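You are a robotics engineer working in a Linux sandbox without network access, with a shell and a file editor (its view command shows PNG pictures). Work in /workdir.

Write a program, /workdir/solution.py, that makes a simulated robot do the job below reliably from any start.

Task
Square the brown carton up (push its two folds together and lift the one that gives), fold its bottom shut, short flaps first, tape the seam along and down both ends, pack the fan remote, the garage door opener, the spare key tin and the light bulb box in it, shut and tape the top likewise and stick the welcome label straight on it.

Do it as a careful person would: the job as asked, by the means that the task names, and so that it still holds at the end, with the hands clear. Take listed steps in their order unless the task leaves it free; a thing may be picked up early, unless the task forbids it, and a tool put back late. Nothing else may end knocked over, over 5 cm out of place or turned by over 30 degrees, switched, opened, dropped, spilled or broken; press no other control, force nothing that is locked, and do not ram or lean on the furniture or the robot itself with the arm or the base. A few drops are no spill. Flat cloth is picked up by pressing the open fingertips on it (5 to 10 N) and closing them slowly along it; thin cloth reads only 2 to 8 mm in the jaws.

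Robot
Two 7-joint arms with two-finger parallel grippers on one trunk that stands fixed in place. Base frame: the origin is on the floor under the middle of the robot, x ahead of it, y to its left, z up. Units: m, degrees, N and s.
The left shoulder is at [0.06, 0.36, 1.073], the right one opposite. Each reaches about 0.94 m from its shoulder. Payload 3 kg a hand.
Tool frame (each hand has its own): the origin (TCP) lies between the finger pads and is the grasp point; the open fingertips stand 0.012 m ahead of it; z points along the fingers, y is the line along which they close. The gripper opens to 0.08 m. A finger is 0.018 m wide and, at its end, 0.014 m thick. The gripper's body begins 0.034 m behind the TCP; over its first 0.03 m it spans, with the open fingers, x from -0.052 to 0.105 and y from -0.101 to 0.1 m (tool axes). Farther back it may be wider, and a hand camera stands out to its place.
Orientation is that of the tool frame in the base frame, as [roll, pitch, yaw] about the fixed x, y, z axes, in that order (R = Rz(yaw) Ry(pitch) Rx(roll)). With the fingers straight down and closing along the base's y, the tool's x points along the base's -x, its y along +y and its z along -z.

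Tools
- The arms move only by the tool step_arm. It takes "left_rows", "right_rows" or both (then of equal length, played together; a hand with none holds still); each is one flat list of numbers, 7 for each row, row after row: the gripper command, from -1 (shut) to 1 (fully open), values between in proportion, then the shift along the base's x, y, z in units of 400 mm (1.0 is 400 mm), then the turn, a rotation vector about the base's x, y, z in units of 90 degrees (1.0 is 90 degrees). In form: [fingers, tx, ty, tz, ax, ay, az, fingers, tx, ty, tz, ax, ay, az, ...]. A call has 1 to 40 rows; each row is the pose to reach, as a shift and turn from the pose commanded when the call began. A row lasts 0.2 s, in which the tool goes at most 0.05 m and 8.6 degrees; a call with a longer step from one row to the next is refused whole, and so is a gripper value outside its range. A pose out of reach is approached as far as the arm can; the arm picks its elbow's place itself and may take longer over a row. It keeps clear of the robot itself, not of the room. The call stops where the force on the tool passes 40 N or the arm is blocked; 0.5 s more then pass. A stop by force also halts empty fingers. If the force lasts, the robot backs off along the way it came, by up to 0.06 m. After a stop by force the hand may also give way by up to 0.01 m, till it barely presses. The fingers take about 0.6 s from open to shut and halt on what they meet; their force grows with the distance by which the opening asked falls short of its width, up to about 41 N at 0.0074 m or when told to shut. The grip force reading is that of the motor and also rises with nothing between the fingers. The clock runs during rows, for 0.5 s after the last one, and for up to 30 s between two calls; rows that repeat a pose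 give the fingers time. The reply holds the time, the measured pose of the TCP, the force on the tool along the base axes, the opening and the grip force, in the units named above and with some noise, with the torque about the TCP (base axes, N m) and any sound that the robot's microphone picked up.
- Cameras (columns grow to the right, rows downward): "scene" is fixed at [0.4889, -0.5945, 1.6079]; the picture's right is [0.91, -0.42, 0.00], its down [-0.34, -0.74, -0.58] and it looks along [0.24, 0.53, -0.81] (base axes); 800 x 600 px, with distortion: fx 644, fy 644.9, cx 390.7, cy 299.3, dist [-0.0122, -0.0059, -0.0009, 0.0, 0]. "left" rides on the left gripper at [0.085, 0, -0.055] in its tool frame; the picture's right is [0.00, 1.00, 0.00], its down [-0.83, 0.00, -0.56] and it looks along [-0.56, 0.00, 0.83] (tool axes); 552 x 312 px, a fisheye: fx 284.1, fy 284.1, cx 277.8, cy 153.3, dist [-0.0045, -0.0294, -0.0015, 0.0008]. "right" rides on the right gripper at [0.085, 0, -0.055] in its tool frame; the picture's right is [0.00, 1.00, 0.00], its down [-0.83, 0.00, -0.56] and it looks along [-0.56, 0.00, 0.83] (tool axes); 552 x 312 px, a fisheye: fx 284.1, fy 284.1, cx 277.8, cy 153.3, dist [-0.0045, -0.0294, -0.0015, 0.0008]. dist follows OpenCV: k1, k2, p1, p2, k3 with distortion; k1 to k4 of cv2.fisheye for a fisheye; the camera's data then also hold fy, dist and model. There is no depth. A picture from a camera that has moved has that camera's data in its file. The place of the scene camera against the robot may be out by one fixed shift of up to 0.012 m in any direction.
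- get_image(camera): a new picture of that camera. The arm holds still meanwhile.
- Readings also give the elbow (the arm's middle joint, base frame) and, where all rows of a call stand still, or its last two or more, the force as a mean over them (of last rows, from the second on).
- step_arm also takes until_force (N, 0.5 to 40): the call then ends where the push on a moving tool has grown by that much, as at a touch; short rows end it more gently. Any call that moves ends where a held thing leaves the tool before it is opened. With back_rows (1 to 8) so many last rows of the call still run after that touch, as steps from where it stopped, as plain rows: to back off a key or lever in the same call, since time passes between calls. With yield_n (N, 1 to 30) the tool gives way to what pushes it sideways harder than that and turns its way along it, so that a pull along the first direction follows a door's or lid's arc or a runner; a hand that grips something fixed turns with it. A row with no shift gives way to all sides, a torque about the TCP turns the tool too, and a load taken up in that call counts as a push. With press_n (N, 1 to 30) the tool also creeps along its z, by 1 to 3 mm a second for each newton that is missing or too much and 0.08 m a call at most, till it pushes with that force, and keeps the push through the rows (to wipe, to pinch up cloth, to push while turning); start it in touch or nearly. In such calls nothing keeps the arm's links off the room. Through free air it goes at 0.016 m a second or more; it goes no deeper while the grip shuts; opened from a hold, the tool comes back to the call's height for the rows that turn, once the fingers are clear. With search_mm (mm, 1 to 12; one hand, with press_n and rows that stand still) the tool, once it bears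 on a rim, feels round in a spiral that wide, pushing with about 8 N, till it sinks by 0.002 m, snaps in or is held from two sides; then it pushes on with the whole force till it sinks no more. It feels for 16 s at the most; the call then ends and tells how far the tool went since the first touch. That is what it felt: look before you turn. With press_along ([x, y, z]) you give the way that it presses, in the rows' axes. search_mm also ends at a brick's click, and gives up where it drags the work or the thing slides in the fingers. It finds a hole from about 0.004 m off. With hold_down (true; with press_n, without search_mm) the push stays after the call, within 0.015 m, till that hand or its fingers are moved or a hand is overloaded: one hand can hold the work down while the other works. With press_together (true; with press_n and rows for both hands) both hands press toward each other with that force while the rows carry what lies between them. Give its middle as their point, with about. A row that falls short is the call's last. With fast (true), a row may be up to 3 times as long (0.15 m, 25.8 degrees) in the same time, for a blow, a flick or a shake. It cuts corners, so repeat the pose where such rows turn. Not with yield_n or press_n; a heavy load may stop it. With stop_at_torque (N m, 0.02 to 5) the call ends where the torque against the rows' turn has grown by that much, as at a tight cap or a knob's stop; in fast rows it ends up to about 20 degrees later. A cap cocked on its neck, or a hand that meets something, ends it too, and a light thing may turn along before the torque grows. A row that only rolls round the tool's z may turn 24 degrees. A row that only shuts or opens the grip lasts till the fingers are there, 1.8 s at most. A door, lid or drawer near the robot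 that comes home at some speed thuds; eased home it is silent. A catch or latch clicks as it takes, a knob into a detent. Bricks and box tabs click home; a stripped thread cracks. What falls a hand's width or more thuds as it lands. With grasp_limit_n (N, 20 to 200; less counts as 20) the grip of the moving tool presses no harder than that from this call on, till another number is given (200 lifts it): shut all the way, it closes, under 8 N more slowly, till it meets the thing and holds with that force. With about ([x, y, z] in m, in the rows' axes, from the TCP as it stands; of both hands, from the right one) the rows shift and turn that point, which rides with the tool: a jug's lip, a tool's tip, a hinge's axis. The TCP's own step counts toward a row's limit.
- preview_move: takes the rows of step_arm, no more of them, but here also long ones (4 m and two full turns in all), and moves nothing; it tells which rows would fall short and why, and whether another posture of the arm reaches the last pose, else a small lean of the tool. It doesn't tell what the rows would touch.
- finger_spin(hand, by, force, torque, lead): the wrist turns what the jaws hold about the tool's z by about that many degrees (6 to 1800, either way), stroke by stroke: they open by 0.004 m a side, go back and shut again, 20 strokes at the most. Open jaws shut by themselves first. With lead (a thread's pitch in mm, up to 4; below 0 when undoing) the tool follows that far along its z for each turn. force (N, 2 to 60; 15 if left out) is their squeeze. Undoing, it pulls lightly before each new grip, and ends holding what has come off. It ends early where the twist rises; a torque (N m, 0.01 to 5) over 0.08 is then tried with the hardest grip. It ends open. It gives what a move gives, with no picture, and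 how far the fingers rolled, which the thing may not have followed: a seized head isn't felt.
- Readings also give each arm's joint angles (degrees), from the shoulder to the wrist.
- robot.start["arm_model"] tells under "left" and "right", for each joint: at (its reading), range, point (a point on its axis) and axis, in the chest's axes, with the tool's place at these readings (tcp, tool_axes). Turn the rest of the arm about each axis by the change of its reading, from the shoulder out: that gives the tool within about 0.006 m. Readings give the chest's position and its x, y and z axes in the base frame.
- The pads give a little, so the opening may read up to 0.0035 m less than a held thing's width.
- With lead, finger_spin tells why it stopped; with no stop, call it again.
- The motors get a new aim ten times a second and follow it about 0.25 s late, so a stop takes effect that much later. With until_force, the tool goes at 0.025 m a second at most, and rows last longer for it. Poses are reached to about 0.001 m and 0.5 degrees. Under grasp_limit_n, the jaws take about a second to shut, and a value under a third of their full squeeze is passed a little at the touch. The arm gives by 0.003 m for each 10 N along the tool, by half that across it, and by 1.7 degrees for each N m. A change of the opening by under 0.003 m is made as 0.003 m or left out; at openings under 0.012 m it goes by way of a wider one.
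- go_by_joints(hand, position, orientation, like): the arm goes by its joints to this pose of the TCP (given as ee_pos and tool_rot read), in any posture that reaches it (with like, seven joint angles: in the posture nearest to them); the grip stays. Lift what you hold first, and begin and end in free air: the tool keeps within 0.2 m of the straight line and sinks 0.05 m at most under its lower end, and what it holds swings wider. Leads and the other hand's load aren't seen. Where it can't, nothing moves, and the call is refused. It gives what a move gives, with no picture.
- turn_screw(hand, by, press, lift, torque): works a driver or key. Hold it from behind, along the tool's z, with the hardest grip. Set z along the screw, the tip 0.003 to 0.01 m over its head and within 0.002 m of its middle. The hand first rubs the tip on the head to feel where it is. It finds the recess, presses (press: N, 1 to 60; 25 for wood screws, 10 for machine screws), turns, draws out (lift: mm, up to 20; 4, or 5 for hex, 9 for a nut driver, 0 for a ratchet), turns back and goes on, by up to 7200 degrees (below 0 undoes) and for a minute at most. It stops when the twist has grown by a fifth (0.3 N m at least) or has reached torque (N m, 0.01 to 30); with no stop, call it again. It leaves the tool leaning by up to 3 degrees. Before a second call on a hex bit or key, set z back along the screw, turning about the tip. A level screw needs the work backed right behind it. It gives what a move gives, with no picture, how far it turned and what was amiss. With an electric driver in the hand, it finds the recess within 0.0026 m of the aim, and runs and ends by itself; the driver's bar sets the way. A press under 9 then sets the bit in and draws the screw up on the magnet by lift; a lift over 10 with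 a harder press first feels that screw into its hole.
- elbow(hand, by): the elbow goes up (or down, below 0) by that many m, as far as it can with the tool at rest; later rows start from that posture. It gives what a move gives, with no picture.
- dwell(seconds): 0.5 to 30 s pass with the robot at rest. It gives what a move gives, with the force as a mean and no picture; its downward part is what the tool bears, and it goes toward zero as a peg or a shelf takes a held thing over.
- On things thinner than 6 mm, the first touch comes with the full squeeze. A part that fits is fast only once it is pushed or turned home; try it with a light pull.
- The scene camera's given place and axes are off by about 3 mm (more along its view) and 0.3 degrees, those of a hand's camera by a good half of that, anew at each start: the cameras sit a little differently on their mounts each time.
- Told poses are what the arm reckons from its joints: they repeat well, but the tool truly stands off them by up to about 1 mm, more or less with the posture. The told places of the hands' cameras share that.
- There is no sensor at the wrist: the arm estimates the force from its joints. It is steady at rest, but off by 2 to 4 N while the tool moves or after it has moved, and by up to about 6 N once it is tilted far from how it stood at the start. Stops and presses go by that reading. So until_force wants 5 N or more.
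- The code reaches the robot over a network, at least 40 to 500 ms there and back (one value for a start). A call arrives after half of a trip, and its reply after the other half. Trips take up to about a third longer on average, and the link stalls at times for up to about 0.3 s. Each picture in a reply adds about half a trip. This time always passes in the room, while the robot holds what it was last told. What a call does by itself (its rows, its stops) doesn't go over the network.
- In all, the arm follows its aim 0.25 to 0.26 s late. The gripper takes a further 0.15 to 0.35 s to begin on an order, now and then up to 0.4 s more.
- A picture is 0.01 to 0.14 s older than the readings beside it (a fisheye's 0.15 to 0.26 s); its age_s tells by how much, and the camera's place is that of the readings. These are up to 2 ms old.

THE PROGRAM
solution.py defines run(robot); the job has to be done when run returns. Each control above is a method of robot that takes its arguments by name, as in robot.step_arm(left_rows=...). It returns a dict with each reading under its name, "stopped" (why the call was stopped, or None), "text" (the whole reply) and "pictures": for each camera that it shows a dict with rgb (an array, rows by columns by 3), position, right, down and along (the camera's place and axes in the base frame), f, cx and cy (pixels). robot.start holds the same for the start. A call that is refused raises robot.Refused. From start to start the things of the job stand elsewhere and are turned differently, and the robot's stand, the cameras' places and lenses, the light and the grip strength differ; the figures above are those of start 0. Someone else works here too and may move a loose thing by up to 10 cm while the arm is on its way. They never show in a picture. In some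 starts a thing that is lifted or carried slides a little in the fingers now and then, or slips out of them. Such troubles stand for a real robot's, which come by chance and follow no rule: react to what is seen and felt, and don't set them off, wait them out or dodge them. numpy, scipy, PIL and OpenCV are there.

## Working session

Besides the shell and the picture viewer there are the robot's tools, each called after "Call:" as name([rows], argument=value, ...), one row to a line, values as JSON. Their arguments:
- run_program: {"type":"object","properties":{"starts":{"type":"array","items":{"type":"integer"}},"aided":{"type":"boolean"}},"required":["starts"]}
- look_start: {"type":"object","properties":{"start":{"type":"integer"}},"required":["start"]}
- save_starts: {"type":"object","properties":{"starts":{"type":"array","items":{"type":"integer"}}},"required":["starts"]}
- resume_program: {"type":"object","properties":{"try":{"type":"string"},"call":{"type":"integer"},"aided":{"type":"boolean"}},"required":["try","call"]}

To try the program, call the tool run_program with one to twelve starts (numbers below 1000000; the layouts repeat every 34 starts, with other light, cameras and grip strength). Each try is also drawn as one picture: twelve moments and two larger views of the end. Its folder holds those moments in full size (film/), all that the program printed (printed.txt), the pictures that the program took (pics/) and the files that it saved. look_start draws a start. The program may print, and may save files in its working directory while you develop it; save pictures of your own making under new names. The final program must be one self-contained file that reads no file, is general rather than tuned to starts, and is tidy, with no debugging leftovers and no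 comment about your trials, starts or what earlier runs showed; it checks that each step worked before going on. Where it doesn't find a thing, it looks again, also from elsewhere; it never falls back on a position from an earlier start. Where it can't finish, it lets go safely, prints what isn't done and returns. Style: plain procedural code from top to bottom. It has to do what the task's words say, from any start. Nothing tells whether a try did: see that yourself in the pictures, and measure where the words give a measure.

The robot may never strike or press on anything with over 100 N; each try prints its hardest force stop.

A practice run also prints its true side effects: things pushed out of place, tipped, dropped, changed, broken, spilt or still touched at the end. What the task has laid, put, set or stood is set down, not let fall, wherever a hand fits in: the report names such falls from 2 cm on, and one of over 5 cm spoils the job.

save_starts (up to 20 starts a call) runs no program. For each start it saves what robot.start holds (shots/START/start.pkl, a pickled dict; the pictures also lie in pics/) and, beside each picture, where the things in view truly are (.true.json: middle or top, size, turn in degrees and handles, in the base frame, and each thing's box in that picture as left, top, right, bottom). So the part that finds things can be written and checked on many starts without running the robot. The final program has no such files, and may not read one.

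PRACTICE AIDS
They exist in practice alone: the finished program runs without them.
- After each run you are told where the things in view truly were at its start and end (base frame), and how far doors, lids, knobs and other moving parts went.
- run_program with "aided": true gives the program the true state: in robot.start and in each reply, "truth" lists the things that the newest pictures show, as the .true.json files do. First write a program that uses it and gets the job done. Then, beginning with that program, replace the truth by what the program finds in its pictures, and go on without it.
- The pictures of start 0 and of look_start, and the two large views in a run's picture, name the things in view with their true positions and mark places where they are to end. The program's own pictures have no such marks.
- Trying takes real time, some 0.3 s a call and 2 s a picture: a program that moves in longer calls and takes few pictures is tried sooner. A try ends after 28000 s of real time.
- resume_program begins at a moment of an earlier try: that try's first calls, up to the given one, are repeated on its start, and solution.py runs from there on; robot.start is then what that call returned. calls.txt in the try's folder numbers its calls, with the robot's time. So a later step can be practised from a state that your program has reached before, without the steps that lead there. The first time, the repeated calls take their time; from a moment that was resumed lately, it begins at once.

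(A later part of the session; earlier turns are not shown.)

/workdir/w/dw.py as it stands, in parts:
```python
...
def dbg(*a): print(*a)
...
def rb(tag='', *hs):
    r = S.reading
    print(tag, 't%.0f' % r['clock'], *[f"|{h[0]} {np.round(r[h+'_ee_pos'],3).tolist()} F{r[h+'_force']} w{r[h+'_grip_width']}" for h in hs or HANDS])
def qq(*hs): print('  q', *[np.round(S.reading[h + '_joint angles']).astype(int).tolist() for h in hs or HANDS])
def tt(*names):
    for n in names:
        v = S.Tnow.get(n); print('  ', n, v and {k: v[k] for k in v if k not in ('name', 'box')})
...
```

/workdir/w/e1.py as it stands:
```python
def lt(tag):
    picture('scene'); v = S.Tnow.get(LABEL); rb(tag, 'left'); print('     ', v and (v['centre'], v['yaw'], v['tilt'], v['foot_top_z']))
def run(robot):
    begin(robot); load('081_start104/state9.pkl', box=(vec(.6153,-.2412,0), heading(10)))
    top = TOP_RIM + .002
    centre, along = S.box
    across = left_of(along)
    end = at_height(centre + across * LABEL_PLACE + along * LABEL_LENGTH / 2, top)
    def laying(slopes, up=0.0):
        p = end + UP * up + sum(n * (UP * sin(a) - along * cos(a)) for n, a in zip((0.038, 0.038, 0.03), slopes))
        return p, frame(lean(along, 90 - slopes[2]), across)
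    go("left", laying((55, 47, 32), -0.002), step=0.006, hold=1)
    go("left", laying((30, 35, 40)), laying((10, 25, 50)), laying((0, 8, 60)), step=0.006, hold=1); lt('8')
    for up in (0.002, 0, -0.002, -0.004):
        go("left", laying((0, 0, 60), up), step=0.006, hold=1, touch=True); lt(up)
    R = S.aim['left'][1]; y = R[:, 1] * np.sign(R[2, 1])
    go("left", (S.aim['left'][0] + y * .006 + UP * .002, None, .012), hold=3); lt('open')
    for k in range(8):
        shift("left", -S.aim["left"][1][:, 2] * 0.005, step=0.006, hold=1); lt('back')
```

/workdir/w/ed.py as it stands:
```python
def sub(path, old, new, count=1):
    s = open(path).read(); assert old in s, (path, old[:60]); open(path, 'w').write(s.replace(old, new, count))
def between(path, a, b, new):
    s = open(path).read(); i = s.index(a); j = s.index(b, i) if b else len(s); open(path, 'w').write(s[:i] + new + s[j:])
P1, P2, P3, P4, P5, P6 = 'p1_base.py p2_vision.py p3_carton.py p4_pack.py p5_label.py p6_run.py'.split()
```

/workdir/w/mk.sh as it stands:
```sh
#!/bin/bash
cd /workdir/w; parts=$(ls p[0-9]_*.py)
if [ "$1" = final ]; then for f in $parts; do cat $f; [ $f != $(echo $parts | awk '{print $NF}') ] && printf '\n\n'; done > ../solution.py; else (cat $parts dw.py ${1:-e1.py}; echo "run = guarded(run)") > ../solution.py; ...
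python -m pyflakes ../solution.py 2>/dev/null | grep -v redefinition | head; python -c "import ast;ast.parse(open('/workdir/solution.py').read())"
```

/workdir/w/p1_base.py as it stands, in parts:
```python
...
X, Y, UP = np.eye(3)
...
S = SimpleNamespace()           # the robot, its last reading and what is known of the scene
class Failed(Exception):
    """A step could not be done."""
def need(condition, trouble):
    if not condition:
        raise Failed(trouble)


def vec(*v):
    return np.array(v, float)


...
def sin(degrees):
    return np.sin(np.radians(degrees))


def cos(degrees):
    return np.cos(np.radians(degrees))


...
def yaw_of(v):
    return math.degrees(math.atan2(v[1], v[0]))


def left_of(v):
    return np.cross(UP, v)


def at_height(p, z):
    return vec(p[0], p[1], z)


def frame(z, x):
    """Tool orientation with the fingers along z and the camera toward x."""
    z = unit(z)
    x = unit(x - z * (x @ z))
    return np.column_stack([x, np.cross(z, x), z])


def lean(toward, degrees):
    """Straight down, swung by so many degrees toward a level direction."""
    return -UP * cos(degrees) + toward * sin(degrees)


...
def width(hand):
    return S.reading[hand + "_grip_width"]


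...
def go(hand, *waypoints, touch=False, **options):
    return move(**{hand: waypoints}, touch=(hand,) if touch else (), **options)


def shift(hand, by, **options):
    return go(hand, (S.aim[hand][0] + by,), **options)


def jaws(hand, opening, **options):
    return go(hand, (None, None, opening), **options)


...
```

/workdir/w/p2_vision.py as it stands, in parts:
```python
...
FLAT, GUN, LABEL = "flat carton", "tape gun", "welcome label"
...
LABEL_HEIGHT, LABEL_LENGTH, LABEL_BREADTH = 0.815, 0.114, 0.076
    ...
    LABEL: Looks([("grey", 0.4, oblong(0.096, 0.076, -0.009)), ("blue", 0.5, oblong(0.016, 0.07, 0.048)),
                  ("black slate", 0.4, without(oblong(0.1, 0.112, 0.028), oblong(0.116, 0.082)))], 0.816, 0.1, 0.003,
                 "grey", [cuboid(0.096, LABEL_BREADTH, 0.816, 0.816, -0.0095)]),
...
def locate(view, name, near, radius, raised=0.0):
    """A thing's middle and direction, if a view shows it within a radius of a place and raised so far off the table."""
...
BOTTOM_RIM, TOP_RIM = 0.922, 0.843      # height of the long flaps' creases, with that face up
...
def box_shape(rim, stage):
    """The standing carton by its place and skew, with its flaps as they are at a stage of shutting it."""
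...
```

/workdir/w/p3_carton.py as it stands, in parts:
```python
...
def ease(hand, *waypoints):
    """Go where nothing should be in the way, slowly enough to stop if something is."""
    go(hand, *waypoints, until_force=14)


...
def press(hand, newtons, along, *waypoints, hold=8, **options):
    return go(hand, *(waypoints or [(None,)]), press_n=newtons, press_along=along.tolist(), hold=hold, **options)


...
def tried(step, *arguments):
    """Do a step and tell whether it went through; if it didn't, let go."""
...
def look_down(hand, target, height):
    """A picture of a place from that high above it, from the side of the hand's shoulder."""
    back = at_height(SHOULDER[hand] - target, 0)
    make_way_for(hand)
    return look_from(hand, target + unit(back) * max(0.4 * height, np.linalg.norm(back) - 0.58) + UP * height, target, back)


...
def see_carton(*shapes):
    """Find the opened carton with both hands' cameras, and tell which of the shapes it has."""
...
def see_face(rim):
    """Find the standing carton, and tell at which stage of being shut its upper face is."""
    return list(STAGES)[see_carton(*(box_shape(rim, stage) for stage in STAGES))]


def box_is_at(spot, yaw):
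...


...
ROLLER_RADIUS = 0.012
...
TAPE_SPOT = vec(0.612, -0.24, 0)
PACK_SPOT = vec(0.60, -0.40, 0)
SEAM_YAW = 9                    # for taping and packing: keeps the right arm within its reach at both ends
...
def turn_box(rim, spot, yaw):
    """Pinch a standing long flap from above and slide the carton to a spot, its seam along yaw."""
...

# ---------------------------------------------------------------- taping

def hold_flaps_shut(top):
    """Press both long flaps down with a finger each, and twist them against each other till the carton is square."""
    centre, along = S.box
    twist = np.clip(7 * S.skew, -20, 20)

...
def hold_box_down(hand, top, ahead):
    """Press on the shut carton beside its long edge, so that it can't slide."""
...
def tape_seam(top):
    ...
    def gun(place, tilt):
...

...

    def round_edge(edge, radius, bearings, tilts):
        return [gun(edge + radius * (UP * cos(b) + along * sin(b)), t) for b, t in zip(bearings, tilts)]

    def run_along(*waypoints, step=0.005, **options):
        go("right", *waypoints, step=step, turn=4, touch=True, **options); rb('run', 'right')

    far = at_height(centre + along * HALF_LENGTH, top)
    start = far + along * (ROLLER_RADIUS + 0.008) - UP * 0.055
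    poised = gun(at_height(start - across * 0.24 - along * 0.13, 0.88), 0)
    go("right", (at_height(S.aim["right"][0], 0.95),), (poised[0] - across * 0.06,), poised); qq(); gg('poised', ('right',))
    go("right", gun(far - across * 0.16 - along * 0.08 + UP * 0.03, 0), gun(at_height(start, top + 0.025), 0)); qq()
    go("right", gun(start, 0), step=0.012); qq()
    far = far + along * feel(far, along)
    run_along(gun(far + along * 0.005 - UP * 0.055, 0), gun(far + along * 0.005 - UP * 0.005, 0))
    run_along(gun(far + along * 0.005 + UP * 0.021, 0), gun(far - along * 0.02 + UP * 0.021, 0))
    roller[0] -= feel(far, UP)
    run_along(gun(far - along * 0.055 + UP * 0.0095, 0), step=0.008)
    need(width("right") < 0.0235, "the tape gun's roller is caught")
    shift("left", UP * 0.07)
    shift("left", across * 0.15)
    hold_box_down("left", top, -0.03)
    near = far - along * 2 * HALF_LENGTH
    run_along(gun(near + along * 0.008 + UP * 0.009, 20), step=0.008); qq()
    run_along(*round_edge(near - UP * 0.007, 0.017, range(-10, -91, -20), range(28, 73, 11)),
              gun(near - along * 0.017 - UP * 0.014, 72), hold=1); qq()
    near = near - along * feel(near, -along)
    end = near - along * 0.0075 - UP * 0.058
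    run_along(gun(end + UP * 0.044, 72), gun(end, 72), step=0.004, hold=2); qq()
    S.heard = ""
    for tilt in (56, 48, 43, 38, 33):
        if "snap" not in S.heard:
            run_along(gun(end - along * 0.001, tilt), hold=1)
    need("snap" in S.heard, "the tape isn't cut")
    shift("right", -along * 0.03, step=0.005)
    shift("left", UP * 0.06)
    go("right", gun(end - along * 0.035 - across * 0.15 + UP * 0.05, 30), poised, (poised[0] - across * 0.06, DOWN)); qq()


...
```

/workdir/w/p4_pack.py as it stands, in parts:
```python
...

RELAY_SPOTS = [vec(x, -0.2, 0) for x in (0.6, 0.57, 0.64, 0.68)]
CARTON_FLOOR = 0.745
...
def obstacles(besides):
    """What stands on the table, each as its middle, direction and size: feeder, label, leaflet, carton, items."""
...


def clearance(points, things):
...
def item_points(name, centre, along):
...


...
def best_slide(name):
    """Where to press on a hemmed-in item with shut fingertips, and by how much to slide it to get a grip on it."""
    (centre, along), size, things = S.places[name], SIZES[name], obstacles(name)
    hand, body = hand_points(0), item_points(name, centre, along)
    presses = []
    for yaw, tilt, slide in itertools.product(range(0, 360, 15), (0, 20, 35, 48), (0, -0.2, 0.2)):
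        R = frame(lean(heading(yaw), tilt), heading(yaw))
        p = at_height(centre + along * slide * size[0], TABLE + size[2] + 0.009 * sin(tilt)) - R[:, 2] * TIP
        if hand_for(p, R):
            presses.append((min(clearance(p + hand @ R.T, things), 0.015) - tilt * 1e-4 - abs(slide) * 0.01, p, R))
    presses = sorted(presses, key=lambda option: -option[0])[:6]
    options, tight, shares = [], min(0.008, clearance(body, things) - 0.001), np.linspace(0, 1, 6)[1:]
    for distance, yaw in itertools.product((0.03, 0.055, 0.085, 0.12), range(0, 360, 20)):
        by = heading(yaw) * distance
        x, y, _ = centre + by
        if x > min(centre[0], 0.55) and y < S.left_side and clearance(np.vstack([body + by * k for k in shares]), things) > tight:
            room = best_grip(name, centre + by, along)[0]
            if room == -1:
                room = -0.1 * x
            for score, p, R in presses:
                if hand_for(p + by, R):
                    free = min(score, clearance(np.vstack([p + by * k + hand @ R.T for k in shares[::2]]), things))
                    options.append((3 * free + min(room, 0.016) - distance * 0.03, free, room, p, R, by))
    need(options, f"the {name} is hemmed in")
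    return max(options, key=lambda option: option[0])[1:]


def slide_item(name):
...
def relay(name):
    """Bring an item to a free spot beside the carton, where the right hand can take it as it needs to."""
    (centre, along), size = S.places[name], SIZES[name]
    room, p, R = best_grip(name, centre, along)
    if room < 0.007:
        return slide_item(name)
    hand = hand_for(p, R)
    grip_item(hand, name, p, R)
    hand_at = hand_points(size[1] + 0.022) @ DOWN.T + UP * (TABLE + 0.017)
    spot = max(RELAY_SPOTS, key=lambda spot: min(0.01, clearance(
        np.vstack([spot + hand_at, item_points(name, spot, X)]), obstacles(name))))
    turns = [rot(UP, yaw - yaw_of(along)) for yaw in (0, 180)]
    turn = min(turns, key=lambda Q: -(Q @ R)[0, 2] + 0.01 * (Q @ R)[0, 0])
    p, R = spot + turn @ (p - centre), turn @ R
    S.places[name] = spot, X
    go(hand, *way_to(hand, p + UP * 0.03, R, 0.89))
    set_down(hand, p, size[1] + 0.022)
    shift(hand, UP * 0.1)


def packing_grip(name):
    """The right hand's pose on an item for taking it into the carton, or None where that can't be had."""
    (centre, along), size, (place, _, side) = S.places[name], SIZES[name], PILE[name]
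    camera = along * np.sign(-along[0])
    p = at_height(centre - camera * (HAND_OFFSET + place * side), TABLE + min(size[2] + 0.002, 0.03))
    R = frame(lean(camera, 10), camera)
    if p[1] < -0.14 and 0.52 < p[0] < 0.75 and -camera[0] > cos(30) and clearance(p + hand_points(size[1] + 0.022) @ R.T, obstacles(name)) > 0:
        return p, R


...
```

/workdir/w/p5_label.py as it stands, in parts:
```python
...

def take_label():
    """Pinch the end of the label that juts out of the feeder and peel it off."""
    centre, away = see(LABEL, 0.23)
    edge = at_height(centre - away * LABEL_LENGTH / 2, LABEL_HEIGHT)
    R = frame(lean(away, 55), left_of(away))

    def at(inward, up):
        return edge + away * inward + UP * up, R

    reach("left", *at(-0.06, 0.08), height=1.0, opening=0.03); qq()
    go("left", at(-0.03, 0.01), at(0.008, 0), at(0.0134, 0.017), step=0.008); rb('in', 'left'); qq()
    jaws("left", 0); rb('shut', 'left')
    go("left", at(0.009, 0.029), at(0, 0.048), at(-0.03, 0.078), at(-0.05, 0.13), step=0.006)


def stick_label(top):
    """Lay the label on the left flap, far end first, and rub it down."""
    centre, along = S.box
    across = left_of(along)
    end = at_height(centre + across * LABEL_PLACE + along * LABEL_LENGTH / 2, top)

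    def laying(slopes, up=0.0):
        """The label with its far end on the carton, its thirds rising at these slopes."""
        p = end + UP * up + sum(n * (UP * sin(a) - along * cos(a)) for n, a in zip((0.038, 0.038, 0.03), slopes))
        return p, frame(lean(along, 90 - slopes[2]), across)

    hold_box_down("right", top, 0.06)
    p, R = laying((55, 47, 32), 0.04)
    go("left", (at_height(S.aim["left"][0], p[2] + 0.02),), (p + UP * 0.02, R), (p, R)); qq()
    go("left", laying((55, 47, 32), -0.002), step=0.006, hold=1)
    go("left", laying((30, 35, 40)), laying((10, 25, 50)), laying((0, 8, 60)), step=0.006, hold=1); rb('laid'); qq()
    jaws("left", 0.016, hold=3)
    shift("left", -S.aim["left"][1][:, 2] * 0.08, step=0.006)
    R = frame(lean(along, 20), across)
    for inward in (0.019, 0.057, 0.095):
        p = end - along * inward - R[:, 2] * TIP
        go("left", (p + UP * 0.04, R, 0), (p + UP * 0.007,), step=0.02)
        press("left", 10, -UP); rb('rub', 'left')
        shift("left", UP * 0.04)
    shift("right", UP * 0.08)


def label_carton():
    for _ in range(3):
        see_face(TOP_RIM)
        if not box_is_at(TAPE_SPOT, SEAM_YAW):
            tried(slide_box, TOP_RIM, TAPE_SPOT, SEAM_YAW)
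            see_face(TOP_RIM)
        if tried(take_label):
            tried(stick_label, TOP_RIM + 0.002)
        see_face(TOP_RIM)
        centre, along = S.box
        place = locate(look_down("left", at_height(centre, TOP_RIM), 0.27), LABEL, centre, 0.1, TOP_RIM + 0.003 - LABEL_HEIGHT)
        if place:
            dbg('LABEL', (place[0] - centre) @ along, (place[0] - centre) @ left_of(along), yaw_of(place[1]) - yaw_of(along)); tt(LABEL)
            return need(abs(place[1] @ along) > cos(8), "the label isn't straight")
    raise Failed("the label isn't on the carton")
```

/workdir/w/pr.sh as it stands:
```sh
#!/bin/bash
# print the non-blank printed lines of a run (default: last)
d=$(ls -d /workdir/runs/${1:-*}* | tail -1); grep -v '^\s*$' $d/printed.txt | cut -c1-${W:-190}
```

```bash
cd /workdir/w; python - <<'E'
from ed import *
# tape
sub(P3,'''    start = far + along * (ROLLER_RADIUS + 0.008) - UP * 0.055''','''    start = far + along * (ROLLER_RADIUS + 0.008) - UP * TAPE_END''')
sub(P3,"gun(far + along * 0.005 - UP * 0.055, 0)","gun(far + along * 0.005 - UP * TAPE_END, 0)")
sub(P3,"end = near - along * 0.0075 - UP * 0.058","end = near - along * 0.0075 - UP * TAPE_END")
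sub(P3,"gun(end + UP * 0.044, 72)","gun(at_height(end, top - 0.014), 72)")
sub(P3,'''# ---------------------------------------------------------------- taping

''','''# ---------------------------------------------------------------- taping

TAPE_END = 0.048                # how far down the walls the tape goes: the two strips must not meet


''')
between(P3,'''    for tilt in (56, 48''','''    shift("right", -along * 0.03''','''    for tilt, deeper, up in ((56, 2, 0), (48, 4, 0), (43, 5, 0), (38, 5, 0), (38, 3, 12), (38, 0, 40)):
        if "snap" not in S.heard:
            run_along(gun(end + (along * deeper + UP * up) / 1000, tilt), hold=1)
    need("snap" in S.heard, "the tape isn't cut")
''')
# packing
sub(P4,"RELAY_SPOTS = [vec(x, -0.2, 0) for x in (0.6, 0.57, 0.64, 0.68)]","RELAY_SPOTS = [vec(x, y, 0) for y in (-0.19, -0.175, -0.16, -0.145) for x in (0.6, 0.57, 0.64, 0.68)]")
sub(P4,'''    spot = max(RELAY_SPOTS, key=lambda spot: min(0.01, clearance(
        np.vstack([spot + hand_at, item_points(name, spot, X)]), obstacles(name))))''','''    taken_up = np.vstack([hand_at - X * 0.03, hand_at + X * 0.03, item_points(name, 0 * X, X)])
    spot = max(RELAY_SPOTS, key=lambda spot: min(0.012, clearance(spot + taken_up, obstacles(name))))''')
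sub(P4,"if p[1] < -0.14 and","if p[1] < -0.13 and")
sub(P4,"(0, 20, 35, 48), (0, -0.2, 0.2)","(0, -20, 20, 35, 48), (0, -0.2, 0.2)")
sub(P4,"0.009 * sin(tilt))","0.009 * sin(abs(tilt)))")
sub(P4,"- tilt * 1e-4 - abs(slide) * 0.01, p, R))","- abs(tilt) * 1e-4 - abs(slide) * 0.01, p, R))")
sub(P4,'''    if room < 0.007:
        return slide_item(name)
''','''    if room < 0.007 and (centre - S.box[0])[1] < 0.2 and S.box[0][1] > PACK_SPOT[1] - 0.05:
        see_carton(box_shape(TOP_RIM, "open"))
        turn_box(TOP_RIM, PACK_SPOT - Y * 0.11, SEAM_YAW)
        return see_carton(box_shape(TOP_RIM, "open"))
    if room < 0.007:
        return slide_item(name)
''')
# label
between(P5,'''    hold_box_down("right"''','''    R = frame(lean(along, 20)''','''    def lay():
        p, R = laying((55, 47, 32), 0.04)
        go("left", (at_height(S.aim["left"][0], p[2] + 0.02),), (p + UP * 0.02, R), (p, R)); qq()
        go("left", laying((55, 47, 32), -0.002), step=0.006, hold=1)
        go("left", laying((30, 35, 40)), laying((10, 25, 50)), laying((0, 0, 60), 0.003), step=0.006)
        press("left", 8, -UP); rb('laid')
        go("left", (S.aim["left"][0] + along * 0.005 + UP * 0.005, None, 0.012), hold=3)
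        shift("left", -S.aim["left"][1][:, 2] * 0.1, step=0.006)
        return not holds_label()

    hold_box_down("right", top, 0.06)
    need(lay() or lay() or lay(), "the label clings to the finger")
''')
sub(P5,'''def take_label():''','''def holds_label():
    jaws("left", 0); rb('label?', 'left')
    return width("left") > 0.00015


def take_label():''')
sub(P5,'''    jaws("left", 0); rb('shut', 'left')
''','''    need(holds_label(), "the label isn't in the fingers")
''')
sub(P5,'''        go("left", (p + UP * 0.04, R, 0), (p + UP * 0.007,), step=0.02)
        press("left", 10, -UP); rb('rub', 'left')
        shift("left", UP * 0.04)''','''        go("left", (p + UP * 0.04, R), step=0.02)
        ease("left", (p + UP * 0.007,))
        press("left", 10, -UP); rb('rub', 'left')
        shift("left", UP * 0.04)''')
between(P5,'def label_carton',None,'''def label_carton():
    for _ in range(6):
        see_face(TOP_RIM)
        centre, along = S.box
        place = locate(look_down("left", at_height(centre, TOP_RIM), 0.27), LABEL, centre, 0.1, TOP_RIM + 0.003 - LABEL_HEIGHT)
        if place:
            dbg('LABEL', (place[0] - centre) @ along, (place[0] - centre) @ left_of(along), yaw_of(place[1]) - yaw_of(along)); tt(LABEL)
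            return need(abs(place[1] @ along) > cos(8), "the label isn't straight")
        if not box_is_at(TAPE_SPOT, SEAM_YAW):
            tried(slide_box, TOP_RIM, TAPE_SPOT, SEAM_YAW)
        elif tried(take_label):
            tried(stick_label, TOP_RIM + 0.002)
    raise Failed("the label isn't on the carton")
''')
E
grep -n "welcome label sure" ../runs/081_start1{09,21}/printed.txt | tail -20 | awk '{print $6}' | tr '\n' ' '; for s in 109 121; do ./pr.sh 081_start$s | grep -B1 '^LABEL' | head -1; done
```

```text
0.69 1.12 1.17 0.97 1.07 1.17 1.16 1.18 0.70 1.14 1.13 0.88 0.93 0.90 0.89 0.98 1.17 0.69    locate welcome label sure 0.70 [ 0.6083 -0.1997] 10.1 err [-0.7  2.3] 0.1
   locate welcome label sure 0.69 [ 0.6115 -0.194 ] 9.3 err [-1.5  2. ] 0.3
```

```bash
cd /workdir/w; python - <<'E'
from ed import *
sub(P2,'("black slate", 0.4, without','("black slate card tape", 0.4, without')
E
echo > e1.py; ./mk.sh
cat > sum.sh <<'E'
#!/bin/bash
# short summary of runs matching a prefix
for d in /workdir/runs/$1*; do echo "#### $d ff $(grep -m1 -oE 'ff [0-9.]+' $d/printed.txt)"; grep -v '^\s*$' $d/printed.txt | grep -E "${G:-^===== (4|8|9|10)|^FAILED|STOP|SHORT|!!|Stopped|TAPE|LABEL|HEARD.*(snap|thud)|packed,}" | grep -v 'as much as was asked' | cut -c1-${W:-150} | head -${N:-28}; done
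E
```

```text
(no output)
```

Call:
run_program(starts=[41,53,102,106,117,126], aided=true)

```text
start 41: the program ran to its end; ended at 1195 s after 481 calls; force stops 0; side effects: none; picture: runs/084_start41/film.png
truly, at the start (base frame, m): brown carton middle [0.623, -0.146, 0.742], turned -88.0 degrees; fan remote middle [0.596, 0.063, 0.75], turned 22.0 degrees; brown carton inside top [0.579, -0.147, 0.823], turned -88.0 degrees; garage door opener middle [0.548, 0.169, 0.75], turned -150.0 degrees; spare key tin middle [0.73, 0.066, 0.752], turned -86.0 degrees; light bulb box middle [0.654, 0.186, 0.759], turned 45.0 degrees; welcome label middle [0.809, 0.13, 0.815], turned -90.0 degrees; brown carton back bottom flap middle [0.537, -0.308, 0.751], turned to 0.0 degrees (shut 90.0, open 0.0); brown carton back wall middle [0.628, -0.306, 0.751], turned to 178.0 degrees (shut 90.0, open 0.0); brown carton right bottom flap middle [0.541, -0.338, 0.745], turned to -0.0 degrees (shut 90.0, open 0.0); brown carton right wall middle [0.629, -0.336, 0.745], turned to 2.0 degrees (shut 90.0, open 0.0); brown carton front bottom flap middle [0.532, -0.149, 0.742], turned to 0.0 degrees (shut 90.0, open 0.0); brown carton left bottom flap middle [0.535, -0.118, 0.748], turned to 0.0 degrees (shut 90.0, open 0.0); brown carton left wall middle [0.622, -0.116, 0.748], turned to 2.0 degrees (shut 90.0, open 0.0); brown carton back top flap middle [0.719, -0.303, 0.751], turned to 0.0 degrees (shut 90.0, open 0.0); globe bulb middle [0.58, 0.488, 0.772], turned -90.0 degrees
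truly, at the end (base frame, m): brown carton middle [0.601, -0.159, 0.792], turned 10.0 degrees; welcome label middle [0.609, -0.2, 0.845], turned -80.0 degrees; red tape gun middle [0.666, -0.489, 0.769], turned 7.0 degrees; brown carton back top flap middle [0.62, -0.28, 0.843], turned to 90.3 degrees (shut 90.0, open 0.0); brown carton back wall middle [0.627, -0.32, 0.792], turned to 89.7 degrees (shut 90.0, open 0.0); brown carton left top flap middle [0.544, -0.252, 0.839], turned to 90.6 degrees (shut 90.0, open 0.0); brown carton right top flap middle [0.684, -0.228, 0.839], turned to 90.4 degrees (shut 90.0, open 0.0); brown carton front top flap middle [0.608, -0.199, 0.843], turned to 90.3 degrees (shut 90.0, open 0.0); brown carton left wall middle [0.504, -0.258, 0.792], turned to 90.3 degrees (shut 90.0, open 0.0); brown carton right wall middle [0.724, -0.221, 0.792], turned to 90.3 degrees (shut 90.0, open 0.0)
truly, parts that move: brown carton back bottom flap turns from 90 (shut) to 0 (open) degrees: 0 at the start, 0 to 90.4 on the way, 90 at the end; brown carton back wall turns from 90 (shut) to 0 (open) degrees: 178 at the start, 45.1 to 178 on the way, 89.7 at the end; brown carton right bottom flap turns from 90 (shut) to 0 (open) degrees: -0 at the start, -0 to 150.5 on the way, 89.8 at the end; brown carton right wall turns from 90 (shut) to 0 (open) degrees: 2 at the start, 2 to 134.9 on the way, 90.3 at the end; brown carton front bottom flap turns from 90 (shut) to 0 (open) degrees: 0 at the start, 0 to 90.4 on the way, 90 at the end; brown carton left bottom flap turns from 90 (shut) to 0 (open) degrees: 0 at the start, 0 to 151.3 on the way, 89.7 at the end; brown carton left wall turns from 90 (shut) to 0 (open) degrees: 2 at the start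, 2 to 134.9 on the way, 90.3 at the end; brown carton back top flap turns from 90 (shut) to 0 (open) degrees: 0 at the start, -3.1 to 90.4 on the way, 90.3 at the end
bel {'centre': [0.609, -0.2, 0.845], 'size': [0.076, 0.114, 0.0], 'yaw': -80.0, 'tilt': 0, 'foot_top_z': [0.844, 0.845]}
===== 10 putting the tape gun back t1188 call 478
  pic 94 right
   locate tape gun sure 0.98 [ 0.6686 -0.4894] 7.2 err [ 2.6 -0.4] 0.2
The carton is packed, taped and labelled.

start 53: the program ran to its end; ended at 180 s after 88 calls; force stops 1, the hardest at 40 N; side effects: none; picture: runs/084_start53/film.png
truly, at the start (base frame, m): brown carton middle [0.634, -0.133, 0.742], turned -83.0 degrees; fan remote middle [0.723, 0.176, 0.75], turned -26.0 degrees; brown carton inside top [0.59, -0.139, 0.823], turned -83.0 degrees; garage door opener middle [0.478, 0.138, 0.75], turned 42.0 degrees; spare key tin middle [0.593, 0.082, 0.752], turned 43.0 degrees; light bulb box middle [0.679, 0.067, 0.759], turned -82.0 degrees; welcome label middle [0.821, 0.051, 0.815], turned -100.0 degrees; brown carton back bottom flap middle [0.564, -0.304, 0.751], turned to 0.0 degrees (shut 90.0, open 0.0); brown carton back wall middle [0.654, -0.292, 0.751], turned to 178.0 degrees (shut 90.0, open 0.0); brown carton right bottom flap middle [0.571, -0.333, 0.745], turned to -0.0 degrees (shut 90.0, open 0.0); brown carton right wall middle [0.658, -0.322, 0.745], turned to 2.0 degrees (shut 90.0, open 0.0); brown carton front bottom flap middle [0.543, -0.145, 0.742], turned to 0.0 degrees (shut 90.0, open 0.0); brown carton left bottom flap middle [0.543, -0.115, 0.748], turned to 0.0 degrees (shut 90.0, open 0.0); brown carton back top flap middle [0.745, -0.28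, 0.751], turned to 0.0 degrees (shut 90.0, open 0.0); brown carton left wall middle [0.63, -0.103, 0.748], turned to 2.0 degrees (shut 90.0, open 0.0); brown carton front top flap middle [0.724, -0.122, 0.742], turned to 0.0 degrees (shut 90.0, open 0.0)
truly, at the end (base frame, m): brown carton middle [0.608, -0.295, 0.742], turned -93.0 degrees; fan remote middle [0.723, 0.176, 0.75], turned -26.0 degrees; brown carton inside top [0.563, -0.293, 0.823], turned -93.0 degrees; garage door opener middle [0.478, 0.138, 0.75], turned 42.0 degrees; spare key tin middle [0.593, 0.082, 0.752], turned 43.0 degrees; light bulb box middle [0.679, 0.067, 0.759], turned -82.0 degrees; welcome label middle [0.821, 0.051, 0.815], turned -100.0 degrees; brown carton back wall middle [0.602, -0.417, 0.849], turned to 139.9 degrees (shut 90.0, open 0.0); brown carton back bottom flap middle [0.511, -0.413, 0.849], turned to 0.0 degrees (shut 90.0, open 0.0); brown carton back top flap middle [0.694, -0.421, 0.849], turned to 0.0 degrees (shut 90.0, open 0.0); brown carton right wall middle [0.6, -0.468, 0.794], turned to 40.1 degrees (shut 90.0, open 0.0); globe bulb middle [0.53, 0.438, 0.772], turned -90.0 degrees; brown carton right bottom flap middle [0.513, -0.464, 0.794], turned to -0.0 degrees (shut 90.0, open 0.0); red tape gun middle [0.664, -0.802, 0.769], turned 0.0 degrees; brown carton right top flap middle [0.687, -0.471, 0.794], turned to -0.0 degrees (shut 90.0, open 0.0); finial nut middle [0.53, 0.482, 0.774], turned -90.0 degrees
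truly, parts that move: brown carton back bottom flap turns from 90 (shut) to 0 (open) degrees: 0 at the start, 0 to 0 on the way, 0 at the end; brown carton back wall turns from 90 (shut) to 0 (open) degrees: 178 at the start, 78.1 to 178 on the way, 139.9 at the end; brown carton right bottom flap turns from 90 (shut) to 0 (open) degrees: -0 at the start, -0 to -0 on the way, -0 at the end; brown carton right wall turns from 90 (shut) to 0 (open) degrees: 2 at the start, 2 to 101.9 on the way, 40.1 at the end; brown carton front bottom flap turns from 90 (shut) to 0 (open) degrees: 0 at the start, 0 to 0.1 on the way, 0.1 at the end; brown carton left bottom flap turns from 90 (shut) to 0 (open) degrees: 0 at the start, 0 to 0 on the way, 0 at the end; brown carton back top flap turns from 90 (shut) to 0 (open) degrees: 0 at the start, 0 to 0 on the way, 0 at the end; brown carton left wall turns from 90 (shut) to 0 (open) degrees: 2 at the start, 2 to 101.9 on the way, 40.1 at the end
]
Stopped: the flat carton can't be found. Not done: squaring the carton up, shutting and taping the bottom, packing the spare key tin, packing the garage door opener, packing the fan remote, packing the light bulb box, shutting and taping the top, sticking the label on, putting the tape gun back.

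start 102: the program ran to its end; ended at 1226 s after 500 calls; force stops 0; side effects: none; picture: runs/084_start102/film.png
truly, at the start (base frame, m): brown carton middle [0.694, -0.146, 0.742], turned -96.0 degrees; fan remote middle [0.654, 0.111, 0.75], turned 140.0 degrees; brown carton inside top [0.65, -0.141, 0.823], turned -96.0 degrees; garage door opener middle [0.556, 0.174, 0.75], turned 100.0 degrees; spare key tin middle [0.659, 0.225, 0.752], turned 6.0 degrees; light bulb box middle [0.753, 0.131, 0.759], turned 95.0 degrees; welcome label middle [0.86, 0.104, 0.815], turned -77.0 degrees; brown carton back bottom flap middle [0.586, -0.295, 0.751], turned to 0.0 degrees (shut 90.0, open 0.0); brown carton front bottom flap middle [0.603, -0.136, 0.742], turned to 0.0 degrees (shut 90.0, open 0.0); brown carton left bottom flap middle [0.61, -0.107, 0.748], turned to 0.0 degrees (shut 90.0, open 0.0); brown carton back wall middle [0.676, -0.305, 0.751], turned to 178.0 degrees (shut 90.0, open 0.0); brown carton left wall middle [0.697, -0.116, 0.748], turned to 2.0 degrees (shut 90.0, open 0.0); brown carton back top flap middle [0.767, -0.315, 0.751], turned to 0.0 degrees (shut 90.0, open 0.0); brown carton front top flap middle [0.785, -0.156, 0.742], turned to 0.0 degrees (shut 90.0, open 0.0); brown carton left top flap middle [0.784, -0.126, 0.748], turned to 0.0 degrees (shut 90.0, open 0.0); globe bulb middle [0.63, 0.488, 0.772], turned -90.0 degrees
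truly, at the end (base frame, m): brown carton middle [0.603, -0.157, 0.792], turned 8.0 degrees; welcome label middle [0.61, -0.2, 0.845], turned -82.0 degrees; red tape gun middle [0.744, -0.496, 0.769], turned 3.0 degrees; brown carton back top flap middle [0.619, -0.279, 0.843], turned to 90.2 degrees (shut 90.0, open 0.0); brown carton back wall middle [0.624, -0.32, 0.792], turned to 89.6 degrees (shut 90.0, open 0.0); brown carton right top flap middle [0.684, -0.228, 0.839], turned to 90.5 degrees (shut 90.0, open 0.0); brown carton left top flap middle [0.543, -0.249, 0.839], turned to 90.3 degrees (shut 90.0, open 0.0); brown carton right wall middle [0.724, -0.223, 0.792], turned to 90.4 degrees (shut 90.0, open 0.0); brown carton front top flap middle [0.609, -0.198, 0.843], turned to 90.3 degrees (shut 90.0, open 0.0); brown carton left wall middle [0.503, -0.254, 0.792], turned to 90.4 degrees (shut 90.0, open 0.0); brown carton front bottom flap middle [0.609, -0.198, 0.742], turned to 90.0 degrees (shut 90.0, open 0.0)
truly, parts that move: brown carton back bottom flap turns from 90 (shut) to 0 (open) degrees: 0 at the start, 0 to 90.4 on the way, 90 at the end; brown carton front bottom flap turns from 90 (shut) to 0 (open) degrees: 0 at the start, 0 to 90.4 on the way, 90 at the end; brown carton left bottom flap turns from 90 (shut) to 0 (open) degrees: 0 at the start, 0 to 150.2 on the way, 89.7 at the end; brown carton back wall turns from 90 (shut) to 0 (open) degrees: 178 at the start, 45.4 to 178 on the way, 89.6 at the end; brown carton left wall turns from 90 (shut) to 0 (open) degrees: 2 at the start, 2 to 134.6 on the way, 90.4 at the end; brown carton back top flap turns from 90 (shut) to 0 (open) degrees: 0 at the start, -2.5 to 90.4 on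 the way, 90.2 at the end; brown carton front top flap turns from 90 (shut) to 0 (open) degrees: 0 at the start, -3.3 to 90.3 on the way, 90.3 at the end; brown carton left top flap turns from 90 (shut) to 0 (open) degrees: 0 at the start, 0 to 150.6 on the way, 90.3 at the end
label {'centre': [0.61, -0.2, 0.845], 'size': [0.076, 0.114, 0.0], 'yaw': -82.0, 'tilt': 0, 'foot_top_z': [0.844, 0.845]}
===== 10 putting the tape gun back t1219 call 497
  pic 101 right
   locate tape gun sure 0.98 [ 0.745  -0.4951] 3.2 err [1.  0.9] 0.2
The carton is packed, taped and labelled.

start 106: the program ran to its end; ended at 1179 s after 435 calls; force stops 0; side effects: none; picture: runs/084_start106/film.png
truly, at the start (base frame, m): brown carton middle [0.715, -0.11, 0.742], turned -90.0 degrees; fan remote middle [0.769, 0.256, 0.75], turned 16.0 degrees; brown carton inside top [0.67, -0.11, 0.823], turned -90.0 degrees; garage door opener middle [0.605, 0.048, 0.75], turned -121.0 degrees; spare key tin middle [0.759, 0.096, 0.752], turned 8.0 degrees; light bulb box middle [0.73, 0.165, 0.759], turned -3.0 degrees; welcome label middle [0.855, 0.13, 0.815], turned -90.0 degrees; brown carton back bottom flap middle [0.624, -0.27, 0.751], turned to 0.0 degrees (shut 90.0, open 0.0); brown carton right bottom flap middle [0.628, -0.3, 0.745], turned to -0.0 degrees (shut 90.0, open 0.0); brown carton front bottom flap middle [0.624, -0.11, 0.742], turned to 0.0 degrees (shut 90.0, open 0.0); brown carton left bottom flap middle [0.628, -0.08, 0.748], turned to 0.0 degrees (shut 90.0, open 0.0); brown carton back wall middle [0.715, -0.27, 0.751], turned to 178.0 degrees (shut 90.0, open 0.0); brown carton right wall middle [0.715, -0.3, 0.745], turned to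 2.0 degrees (shut 90.0, open 0.0); brown carton left wall middle [0.715, -0.08, 0.748], turned to 2.0 degrees (shut 90.0, open 0.0); globe bulb middle [0.63, 0.488, 0.772], turned -90.0 degrees
truly, at the end (base frame, m): brown carton middle [0.632, -0.318, 0.871], turned 8.0 degrees; fan remote middle [0.769, 0.256, 0.75], turned 16.0 degrees; brown carton inside top [0.62, -0.237, 0.916], turned 8.0 degrees; garage door opener middle [0.605, 0.048, 0.75], turned -121.0 degrees; spare key tin middle [0.759, 0.096, 0.752], turned 8.0 degrees; light bulb box middle [0.73, 0.165, 0.759], turned -3.0 degrees; welcome label middle [0.855, 0.13, 0.815], turned -90.0 degrees; brown carton back bottom flap middle [0.614, -0.196, 0.922], turned to 90.4 degrees (shut 90.0, open 0.0); brown carton left bottom flap middle [0.55, -0.246, 0.917], turned to 91.8 degrees (shut 90.0, open 0.0); brown carton front bottom flap middle [0.626, -0.277, 0.922], turned to 90.4 degrees (shut 90.0, open 0.0); brown carton right bottom flap middle [0.691, -0.227, 0.917], turned to 91.7 degrees (shut 90.0, open 0.0); brown carton back wall middle [0.608, -0.156, 0.871], turned to 89.9 degrees (shut 90.0, open 0.0); brown carton left wall middle [0.509, -0.252, 0.871], turned to 90.1 degrees (shut 90.0, open 0.0); brown carton right wall middle [0.731, -0.221, 0.871], turned to 90.1 degrees (shut 90.0, open 0.0); brown carton back top flap middle [0.609, -0.156, 0.78], turned to 1.0 degrees (shut 90.0, open 0.0); brown carton left top flap middle [0.509, -0.252, 0.784], turned to 0.2 degrees (shut 90.0, open 0.0)
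truly, parts that move: brown carton back bottom flap turns from 90 (shut) to 0 (open) degrees: 0 at the start, 0 to 90.5 on the way, 90.4 at the end; brown carton right bottom flap turns from 90 (shut) to 0 (open) degrees: -0 at the start, -0 to 151.1 on the way, 91.7 at the end; brown carton front bottom flap turns from 90 (shut) to 0 (open) degrees: 0 at the start, 0 to 90.6 on the way, 90.4 at the end; brown carton left bottom flap turns from 90 (shut) to 0 (open) degrees: 0 at the start, 0 to 151.1 on the way, 91.8 at the end; brown carton back wall turns from 90 (shut) to 0 (open) degrees: 178 at the start, 45 to 178 on the way, 89.9 at the end; brown carton right wall turns from 90 (shut) to 0 (open) degrees: 2 at the start, 2 to 135 on the way, 90.1 at the end; brown carton left wall turns from 90 (shut) to 0 (open) degrees: 2 at the start, 2 to 135 on the way, 90.1 at the end; brown carton left top flap turns from 90 (shut) to 0 (open) degrees: 0 at the start, 0 to 0.4 on the way, 0.2 at the end
 49, 47, -66]
Stopped: the carton's flaps can't be shut and taped. Not done: shutting and taping the bottom, packing the spare key tin, packing the garage door opener, packing the fan remote, packing the light bulb box, shutting and taping the top, sticking the label on, putting the tape gun back.

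start 117: the program ran to its end; ended at 1212 s after 498 calls; force stops 0; side effects: none; picture: runs/084_start117/film.png
truly, at the start (base frame, m): brown carton middle [0.67, -0.111, 0.742], turned -98.0 degrees; fan remote middle [0.641, 0.09, 0.75], turned 8.0 degrees; brown carton inside top [0.626, -0.105, 0.823], turned -98.0 degrees; garage door opener middle [0.587, 0.218, 0.75], turned -13.0 degrees; spare key tin middle [0.885, -0.036, 0.752], turned -104.0 degrees; light bulb box middle [0.759, 0.187, 0.759], turned 2.0 degrees; welcome label middle [0.897, 0.139, 0.815], turned -95.0 degrees; brown carton back bottom flap middle [0.557, -0.257, 0.751], turned to 0.0 degrees (shut 90.0, open 0.0); brown carton right bottom flap middle [0.557, -0.287, 0.745], turned to -0.0 degrees (shut 90.0, open 0.0); brown carton back wall middle [0.647, -0.27, 0.751], turned to 178.0 degrees (shut 90.0, open 0.0); brown carton right wall middle [0.643, -0.3, 0.745], turned to 2.0 degrees (shut 90.0, open 0.0); brown carton back top flap middle [0.738, -0.283, 0.751], turned to 0.0 degrees (shut 90.0, open 0.0); brown carton front bottom flap middle [0.58, -0.098, 0.742], turned to 0.0 degrees (shut 90.0, open 0.0); brown carton right top flap middle [0.73, -0.312, 0.745], turned to -0.0 degrees (shut 90.0, open 0.0); brown carton left bottom flap middle [0.588, -0.069, 0.748], turned to 0.0 degrees (shut 90.0, open 0.0); globe bulb middle [0.63, 0.488, 0.772], turned -90.0 degrees
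truly, at the end (base frame, m): brown carton middle [0.6, -0.157, 0.792], turned 9.0 degrees; welcome label middle [0.605, -0.2, 0.845], turned -82.0 degrees; red tape gun middle [0.739, -0.512, 0.769], turned -7.0 degrees; brown carton back top flap middle [0.618, -0.279, 0.843], turned to 90.3 degrees (shut 90.0, open 0.0); brown carton back wall middle [0.624, -0.319, 0.792], turned to 90.1 degrees (shut 90.0, open 0.0); brown carton right top flap middle [0.682, -0.227, 0.839], turned to 90.3 degrees (shut 90.0, open 0.0); brown carton left top flap middle [0.542, -0.248, 0.839], turned to 90.3 degrees (shut 90.0, open 0.0); brown carton right wall middle [0.723, -0.221, 0.792], turned to 89.9 degrees (shut 90.0, open 0.0); brown carton back bottom flap middle [0.618, -0.279, 0.742], turned to 90.0 degrees (shut 90.0, open 0.0); brown carton front top flap middle [0.606, -0.197, 0.843], turned to 90.3 degrees (shut 90.0, open 0.0); brown carton left wall middle [0.502, -0.255, 0.792], turned to 89.9 degrees (shut 90.0, open 0.0); globe bulb middle [0.63, 0.488, 0.772], turned -90.0 degrees
truly, parts that move: brown carton back bottom flap turns from 90 (shut) to 0 (open) degrees: 0 at the start, -0.1 to 90.6 on the way, 90 at the end; brown carton right bottom flap turns from 90 (shut) to 0 (open) degrees: -0 at the start, -0 to 149.1 on the way, 89.8 at the end; brown carton back wall turns from 90 (shut) to 0 (open) degrees: 178 at the start, 45 to 178 on the way, 90.1 at the end; brown carton right wall turns from 90 (shut) to 0 (open) degrees: 2 at the start, 2 to 135 on the way, 89.9 at the end; brown carton back top flap turns from 90 (shut) to 0 (open) degrees: 0 at the start, -2.9 to 90.4 on the way, 90.3 at the end; brown carton front bottom flap turns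 from 90 (shut) to 0 (open) degrees: 0 at the start, 0 to 90.6 on the way, 90 at the end; brown carton right top flap turns from 90 (shut) to 0 (open) degrees: -0 at the start, -0.5 to 150.7 on the way, 90.3 at the end; brown carton left bottom flap turns from 90 (shut) to 0 (open) degrees: 0 at the start, 0 to 150.4 on the way, 89.8 at the end
el {'centre': [0.605, -0.2, 0.845], 'size': [0.076, 0.114, 0.0], 'yaw': -82.0, 'tilt': 0, 'foot_top_z': [0.844, 0.845]}
===== 10 putting the tape gun back t1204 call 495
  pic 97 right
   locate tape gun sure 0.98 [ 0.7396 -0.5135] -6.6 err [ 0.6 -1.5] 0.4
The carton is packed, taped and labelled.

start 126: the program ran to its end; ended at 186 s after 94 calls; force stops 1, the hardest at 40 N; side effects: none; picture: runs/084_start126/film.png
truly, at the start (base frame, m): brown carton middle [0.585, -0.237, 0.742], turned -2.0 degrees; fan remote middle [0.53, 0.005, 0.75], turned -5.0 degrees; brown carton inside top [0.583, -0.281, 0.823], turned -2.0 degrees; garage door opener middle [0.524, 0.133, 0.75], turned -179.0 degrees; spare key tin middle [0.649, -0.057, 0.752], turned 13.0 degrees; light bulb box middle [0.623, 0.114, 0.759], turned 109.0 degrees; welcome label middle [0.769, 0.037, 0.815], turned -119.0 degrees; brown carton left bottom flap middle [0.551, -0.323, 0.748], turned to 0.0 degrees (shut 90.0, open 0.0); brown carton left wall middle [0.555, -0.235, 0.748], turned to 2.0 degrees (shut 90.0, open 0.0); brown carton front bottom flap middle [0.581, -0.328, 0.742], turned to 0.0 degrees (shut 90.0, open 0.0); label feeder middle [0.791, 0.024, 0.777], turned -119.0 degrees; brown carton left top flap middle [0.559, -0.148, 0.748], turned to 0.0 degrees (shut 90.0, open 0.0); brown carton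 front top flap middle [0.589, -0.145, 0.742], turned to 0.0 degrees (shut 90.0, open 0.0); globe bulb middle [0.53, 0.388, 0.772], turned -90.0 degrees; brown carton back bottom flap middle [0.741, -0.335, 0.751], turned to 0.0 degrees (shut 90.0, open 0.0); brown carton back wall middle [0.745, -0.243, 0.751], turned to 178.0 degrees (shut 90.0, open 0.0)
truly, at the end (base frame, m): brown carton middle [0.599, -0.29, 0.742], turned -91.0 degrees; fan remote middle [0.53, 0.005, 0.75], turned -5.0 degrees; brown carton inside top [0.555, -0.289, 0.823], turned -91.0 degrees; garage door opener middle [0.524, 0.133, 0.75], turned -179.0 degrees; spare key tin middle [0.649, -0.057, 0.752], turned 13.0 degrees; light bulb box middle [0.623, 0.114, 0.759], turned 109.0 degrees; welcome label middle [0.769, 0.037, 0.815], turned -119.0 degrees; brown carton back wall middle [0.598, -0.41, 0.85], turned to 139.1 degrees (shut 90.0, open 0.0); globe bulb middle [0.53, 0.388, 0.772], turned -90.0 degrees; brown carton back bottom flap middle [0.507, -0.409, 0.85], turned to 0.0 degrees (shut 90.0, open 0.0); brown carton right wall middle [0.598, -0.461, 0.795], turned to 40.9 degrees (shut 90.0, open 0.0); brown carton back top flap middle [0.69, -0.411, 0.85], turned to 0.0 degrees (shut 90.0, open 0.0); brown carton right bottom flap middle [0.51, -0.46, 0.795], turned to -0.0 degrees (shut 90.0, open 0.0); finial nut middle [0.53, 0.432, 0.774], turned -90.0 degrees; red tape gun middle [0.658, -0.799, 0.769], turned 0.0 degrees; center post middle [0.53, 0.475, 0.791], turned -90.0 degrees
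truly, parts that move: brown carton left bottom flap turns from 90 (shut) to 0 (open) degrees: 0 at the start, 0 to 0 on the way, 0 at the end; brown carton left wall turns from 90 (shut) to 0 (open) degrees: 2 at the start, 2 to 103.5 on the way, 40.9 at the end; brown carton front bottom flap turns from 90 (shut) to 0 (open) degrees: 0 at the start, 0 to 0.1 on the way, 0.1 at the end; brown carton left top flap turns from 90 (shut) to 0 (open) degrees: 0 at the start, 0 to 0 on the way, 0 at the end; brown carton front top flap turns from 90 (shut) to 0 (open) degrees: 0 at the start, 0 to 0.1 on the way, 0.1 at the end; brown carton back bottom flap turns from 90 (shut) to 0 (open) degrees: 0 at the start, 0 to 0 on the way, 0 at the end; brown carton back wall turns from 90 (shut) to 0 (open) degrees: 178 at the start, 76.5 to 178 on the way, 139.1 at the end; brown carton back top flap turns from 90 (shut) to 0 (open) degrees: 0 at the start, 0 to 0 on the way, 0 at the end
]
Stopped: the flat carton can't be found. Not done: squaring the carton up, shutting and taping the bottom, packing the spare key tin, packing the garage door opener, packing the fan remote, packing the light bulb box, shutting and taping the top, sticking the label on, putting the tape gun back.
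```

```bash
cd /workdir/w; ./sum.sh 084
```

```text
#### /workdir/runs/084_start102 ff ff 25.1
   HEARD t410 heard: snap
TAPE [1. 1. 1.]
===== 4 packing the spare key tin t490 call 198
FAILED Failed("the garage door opener isn't in the fingers") ['fetch_and_put:1336', 'relay:1296', 'grip_item:1282', 'grip:574', 'need:29']
===== 8 shutting and taping the top t864 call 353
   HEARD t1095 heard: rip, snap, rip
   HEARD t1102 heard: snap
TAPE [1. 1. 1.]
===== 9 sticking the label on t1137 call 459
LABEL 4.351084429350818e-05 0.03989018231217549 0.5268268827739027
===== 10 putting the tape gun back t1219 call 497
The carton is packed, taped and labelled.
#### /workdir/runs/084_start106 ff ff 22.5
   HEARD t427 heard: snap
TAPE [1. 1. 0.]
   HEARD t574 heard: snap
TAPE [1. 1. 0.]
   HEARD t718 heard: snap
TAPE [1. 1. 0.]
   HEARD t861 heard: snap
TAPE [1. 1. 0.]
   HEARD t1005 heard: snap
TAPE [1. 1. 0.]
   HEARD t1108 heard: snap, rip
   HEARD t1151 heard: snap
FAILED Failed("the carton's flaps can't be shut and taped") ['shut_bottom:1448', 'shut_face:1168']
Stopped: the carton's flaps can't be shut and taped. Not done: shutting and taping the bottom, packing the spare key tin, packing the garage door open
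#### /workdir/runs/084_start117 ff ff 25.7
   HEARD t395 heard: snap
TAPE [1. 1. 1.]
===== 4 packing the spare key tin t473 call 196
===== 8 shutting and taping the top t853 call 351
   HEARD t1082 heard: rip, snap, rip
   HEARD t1089 heard: snap
TAPE [1. 1. 1.]
===== 9 sticking the label on t1122 call 457
LABEL -0.0009741672486057613 0.03956660565334778 -0.25894887228788477
===== 10 putting the tape gun back t1204 call 495
The carton is packed, taped and labelled.
#### /workdir/runs/084_start126 ff ff 21.1
   STOP stopped in row 6 (right hand): the force on the tool passed its limit at 40 N (the readings are from after the stop); the commanded pose is no
FAILED Failed('a move of the right hand ended early (stopped in row 6 (right hand): the force on the tool passed its limit at 40 N (the readings are f
FAILED Failed("the flat carton can't be found") ['open_carton:899', 'fetch_flat:827', 'see:727', 'search:691']
Stopped: the flat carton can't be found. Not done: squaring the carton up, shutting and taping the bottom, packing the spare key tin, packing the gara
#### /workdir/runs/084_start41 ff ff 38.4
   HEARD t404 heard: snap
TAPE [1. 1. 1.]
===== 4 packing the spare key tin t486 call 195
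===== 8 shutting and taping the top t832 call 334
   HEARD t1064 heard: rip, snap, rip
   HEARD t1072 heard: snap
TAPE [1. 1. 1.]
===== 9 sticking the label on t1106 call 440
LABEL 0.0013852764241418106 0.04137129465134558 0.11168696466446804
===== 10 putting the tape gun back t1188 call 478
The carton is packed, taped and labelled.
#### /workdir/runs/084_start53 ff ff 23.9
   STOP stopped in row 6 (right hand): the force on the tool passed its limit at 40 N (the readings are from after the stop); the commanded pose is no
FAILED Failed('a move of the right hand ended early (stopped in row 6 (right hand): the force on the tool passed its limit at 40 N (the readings are f
FAILED Failed("the flat carton can't be found") ['open_carton:899', 'fetch_flat:827', 'see:727', 'search:691']
Stopped: the flat carton can't be found. Not done: squaring the carton up, shutting and taping the bottom, packing the spare key tin, packing the gara
```

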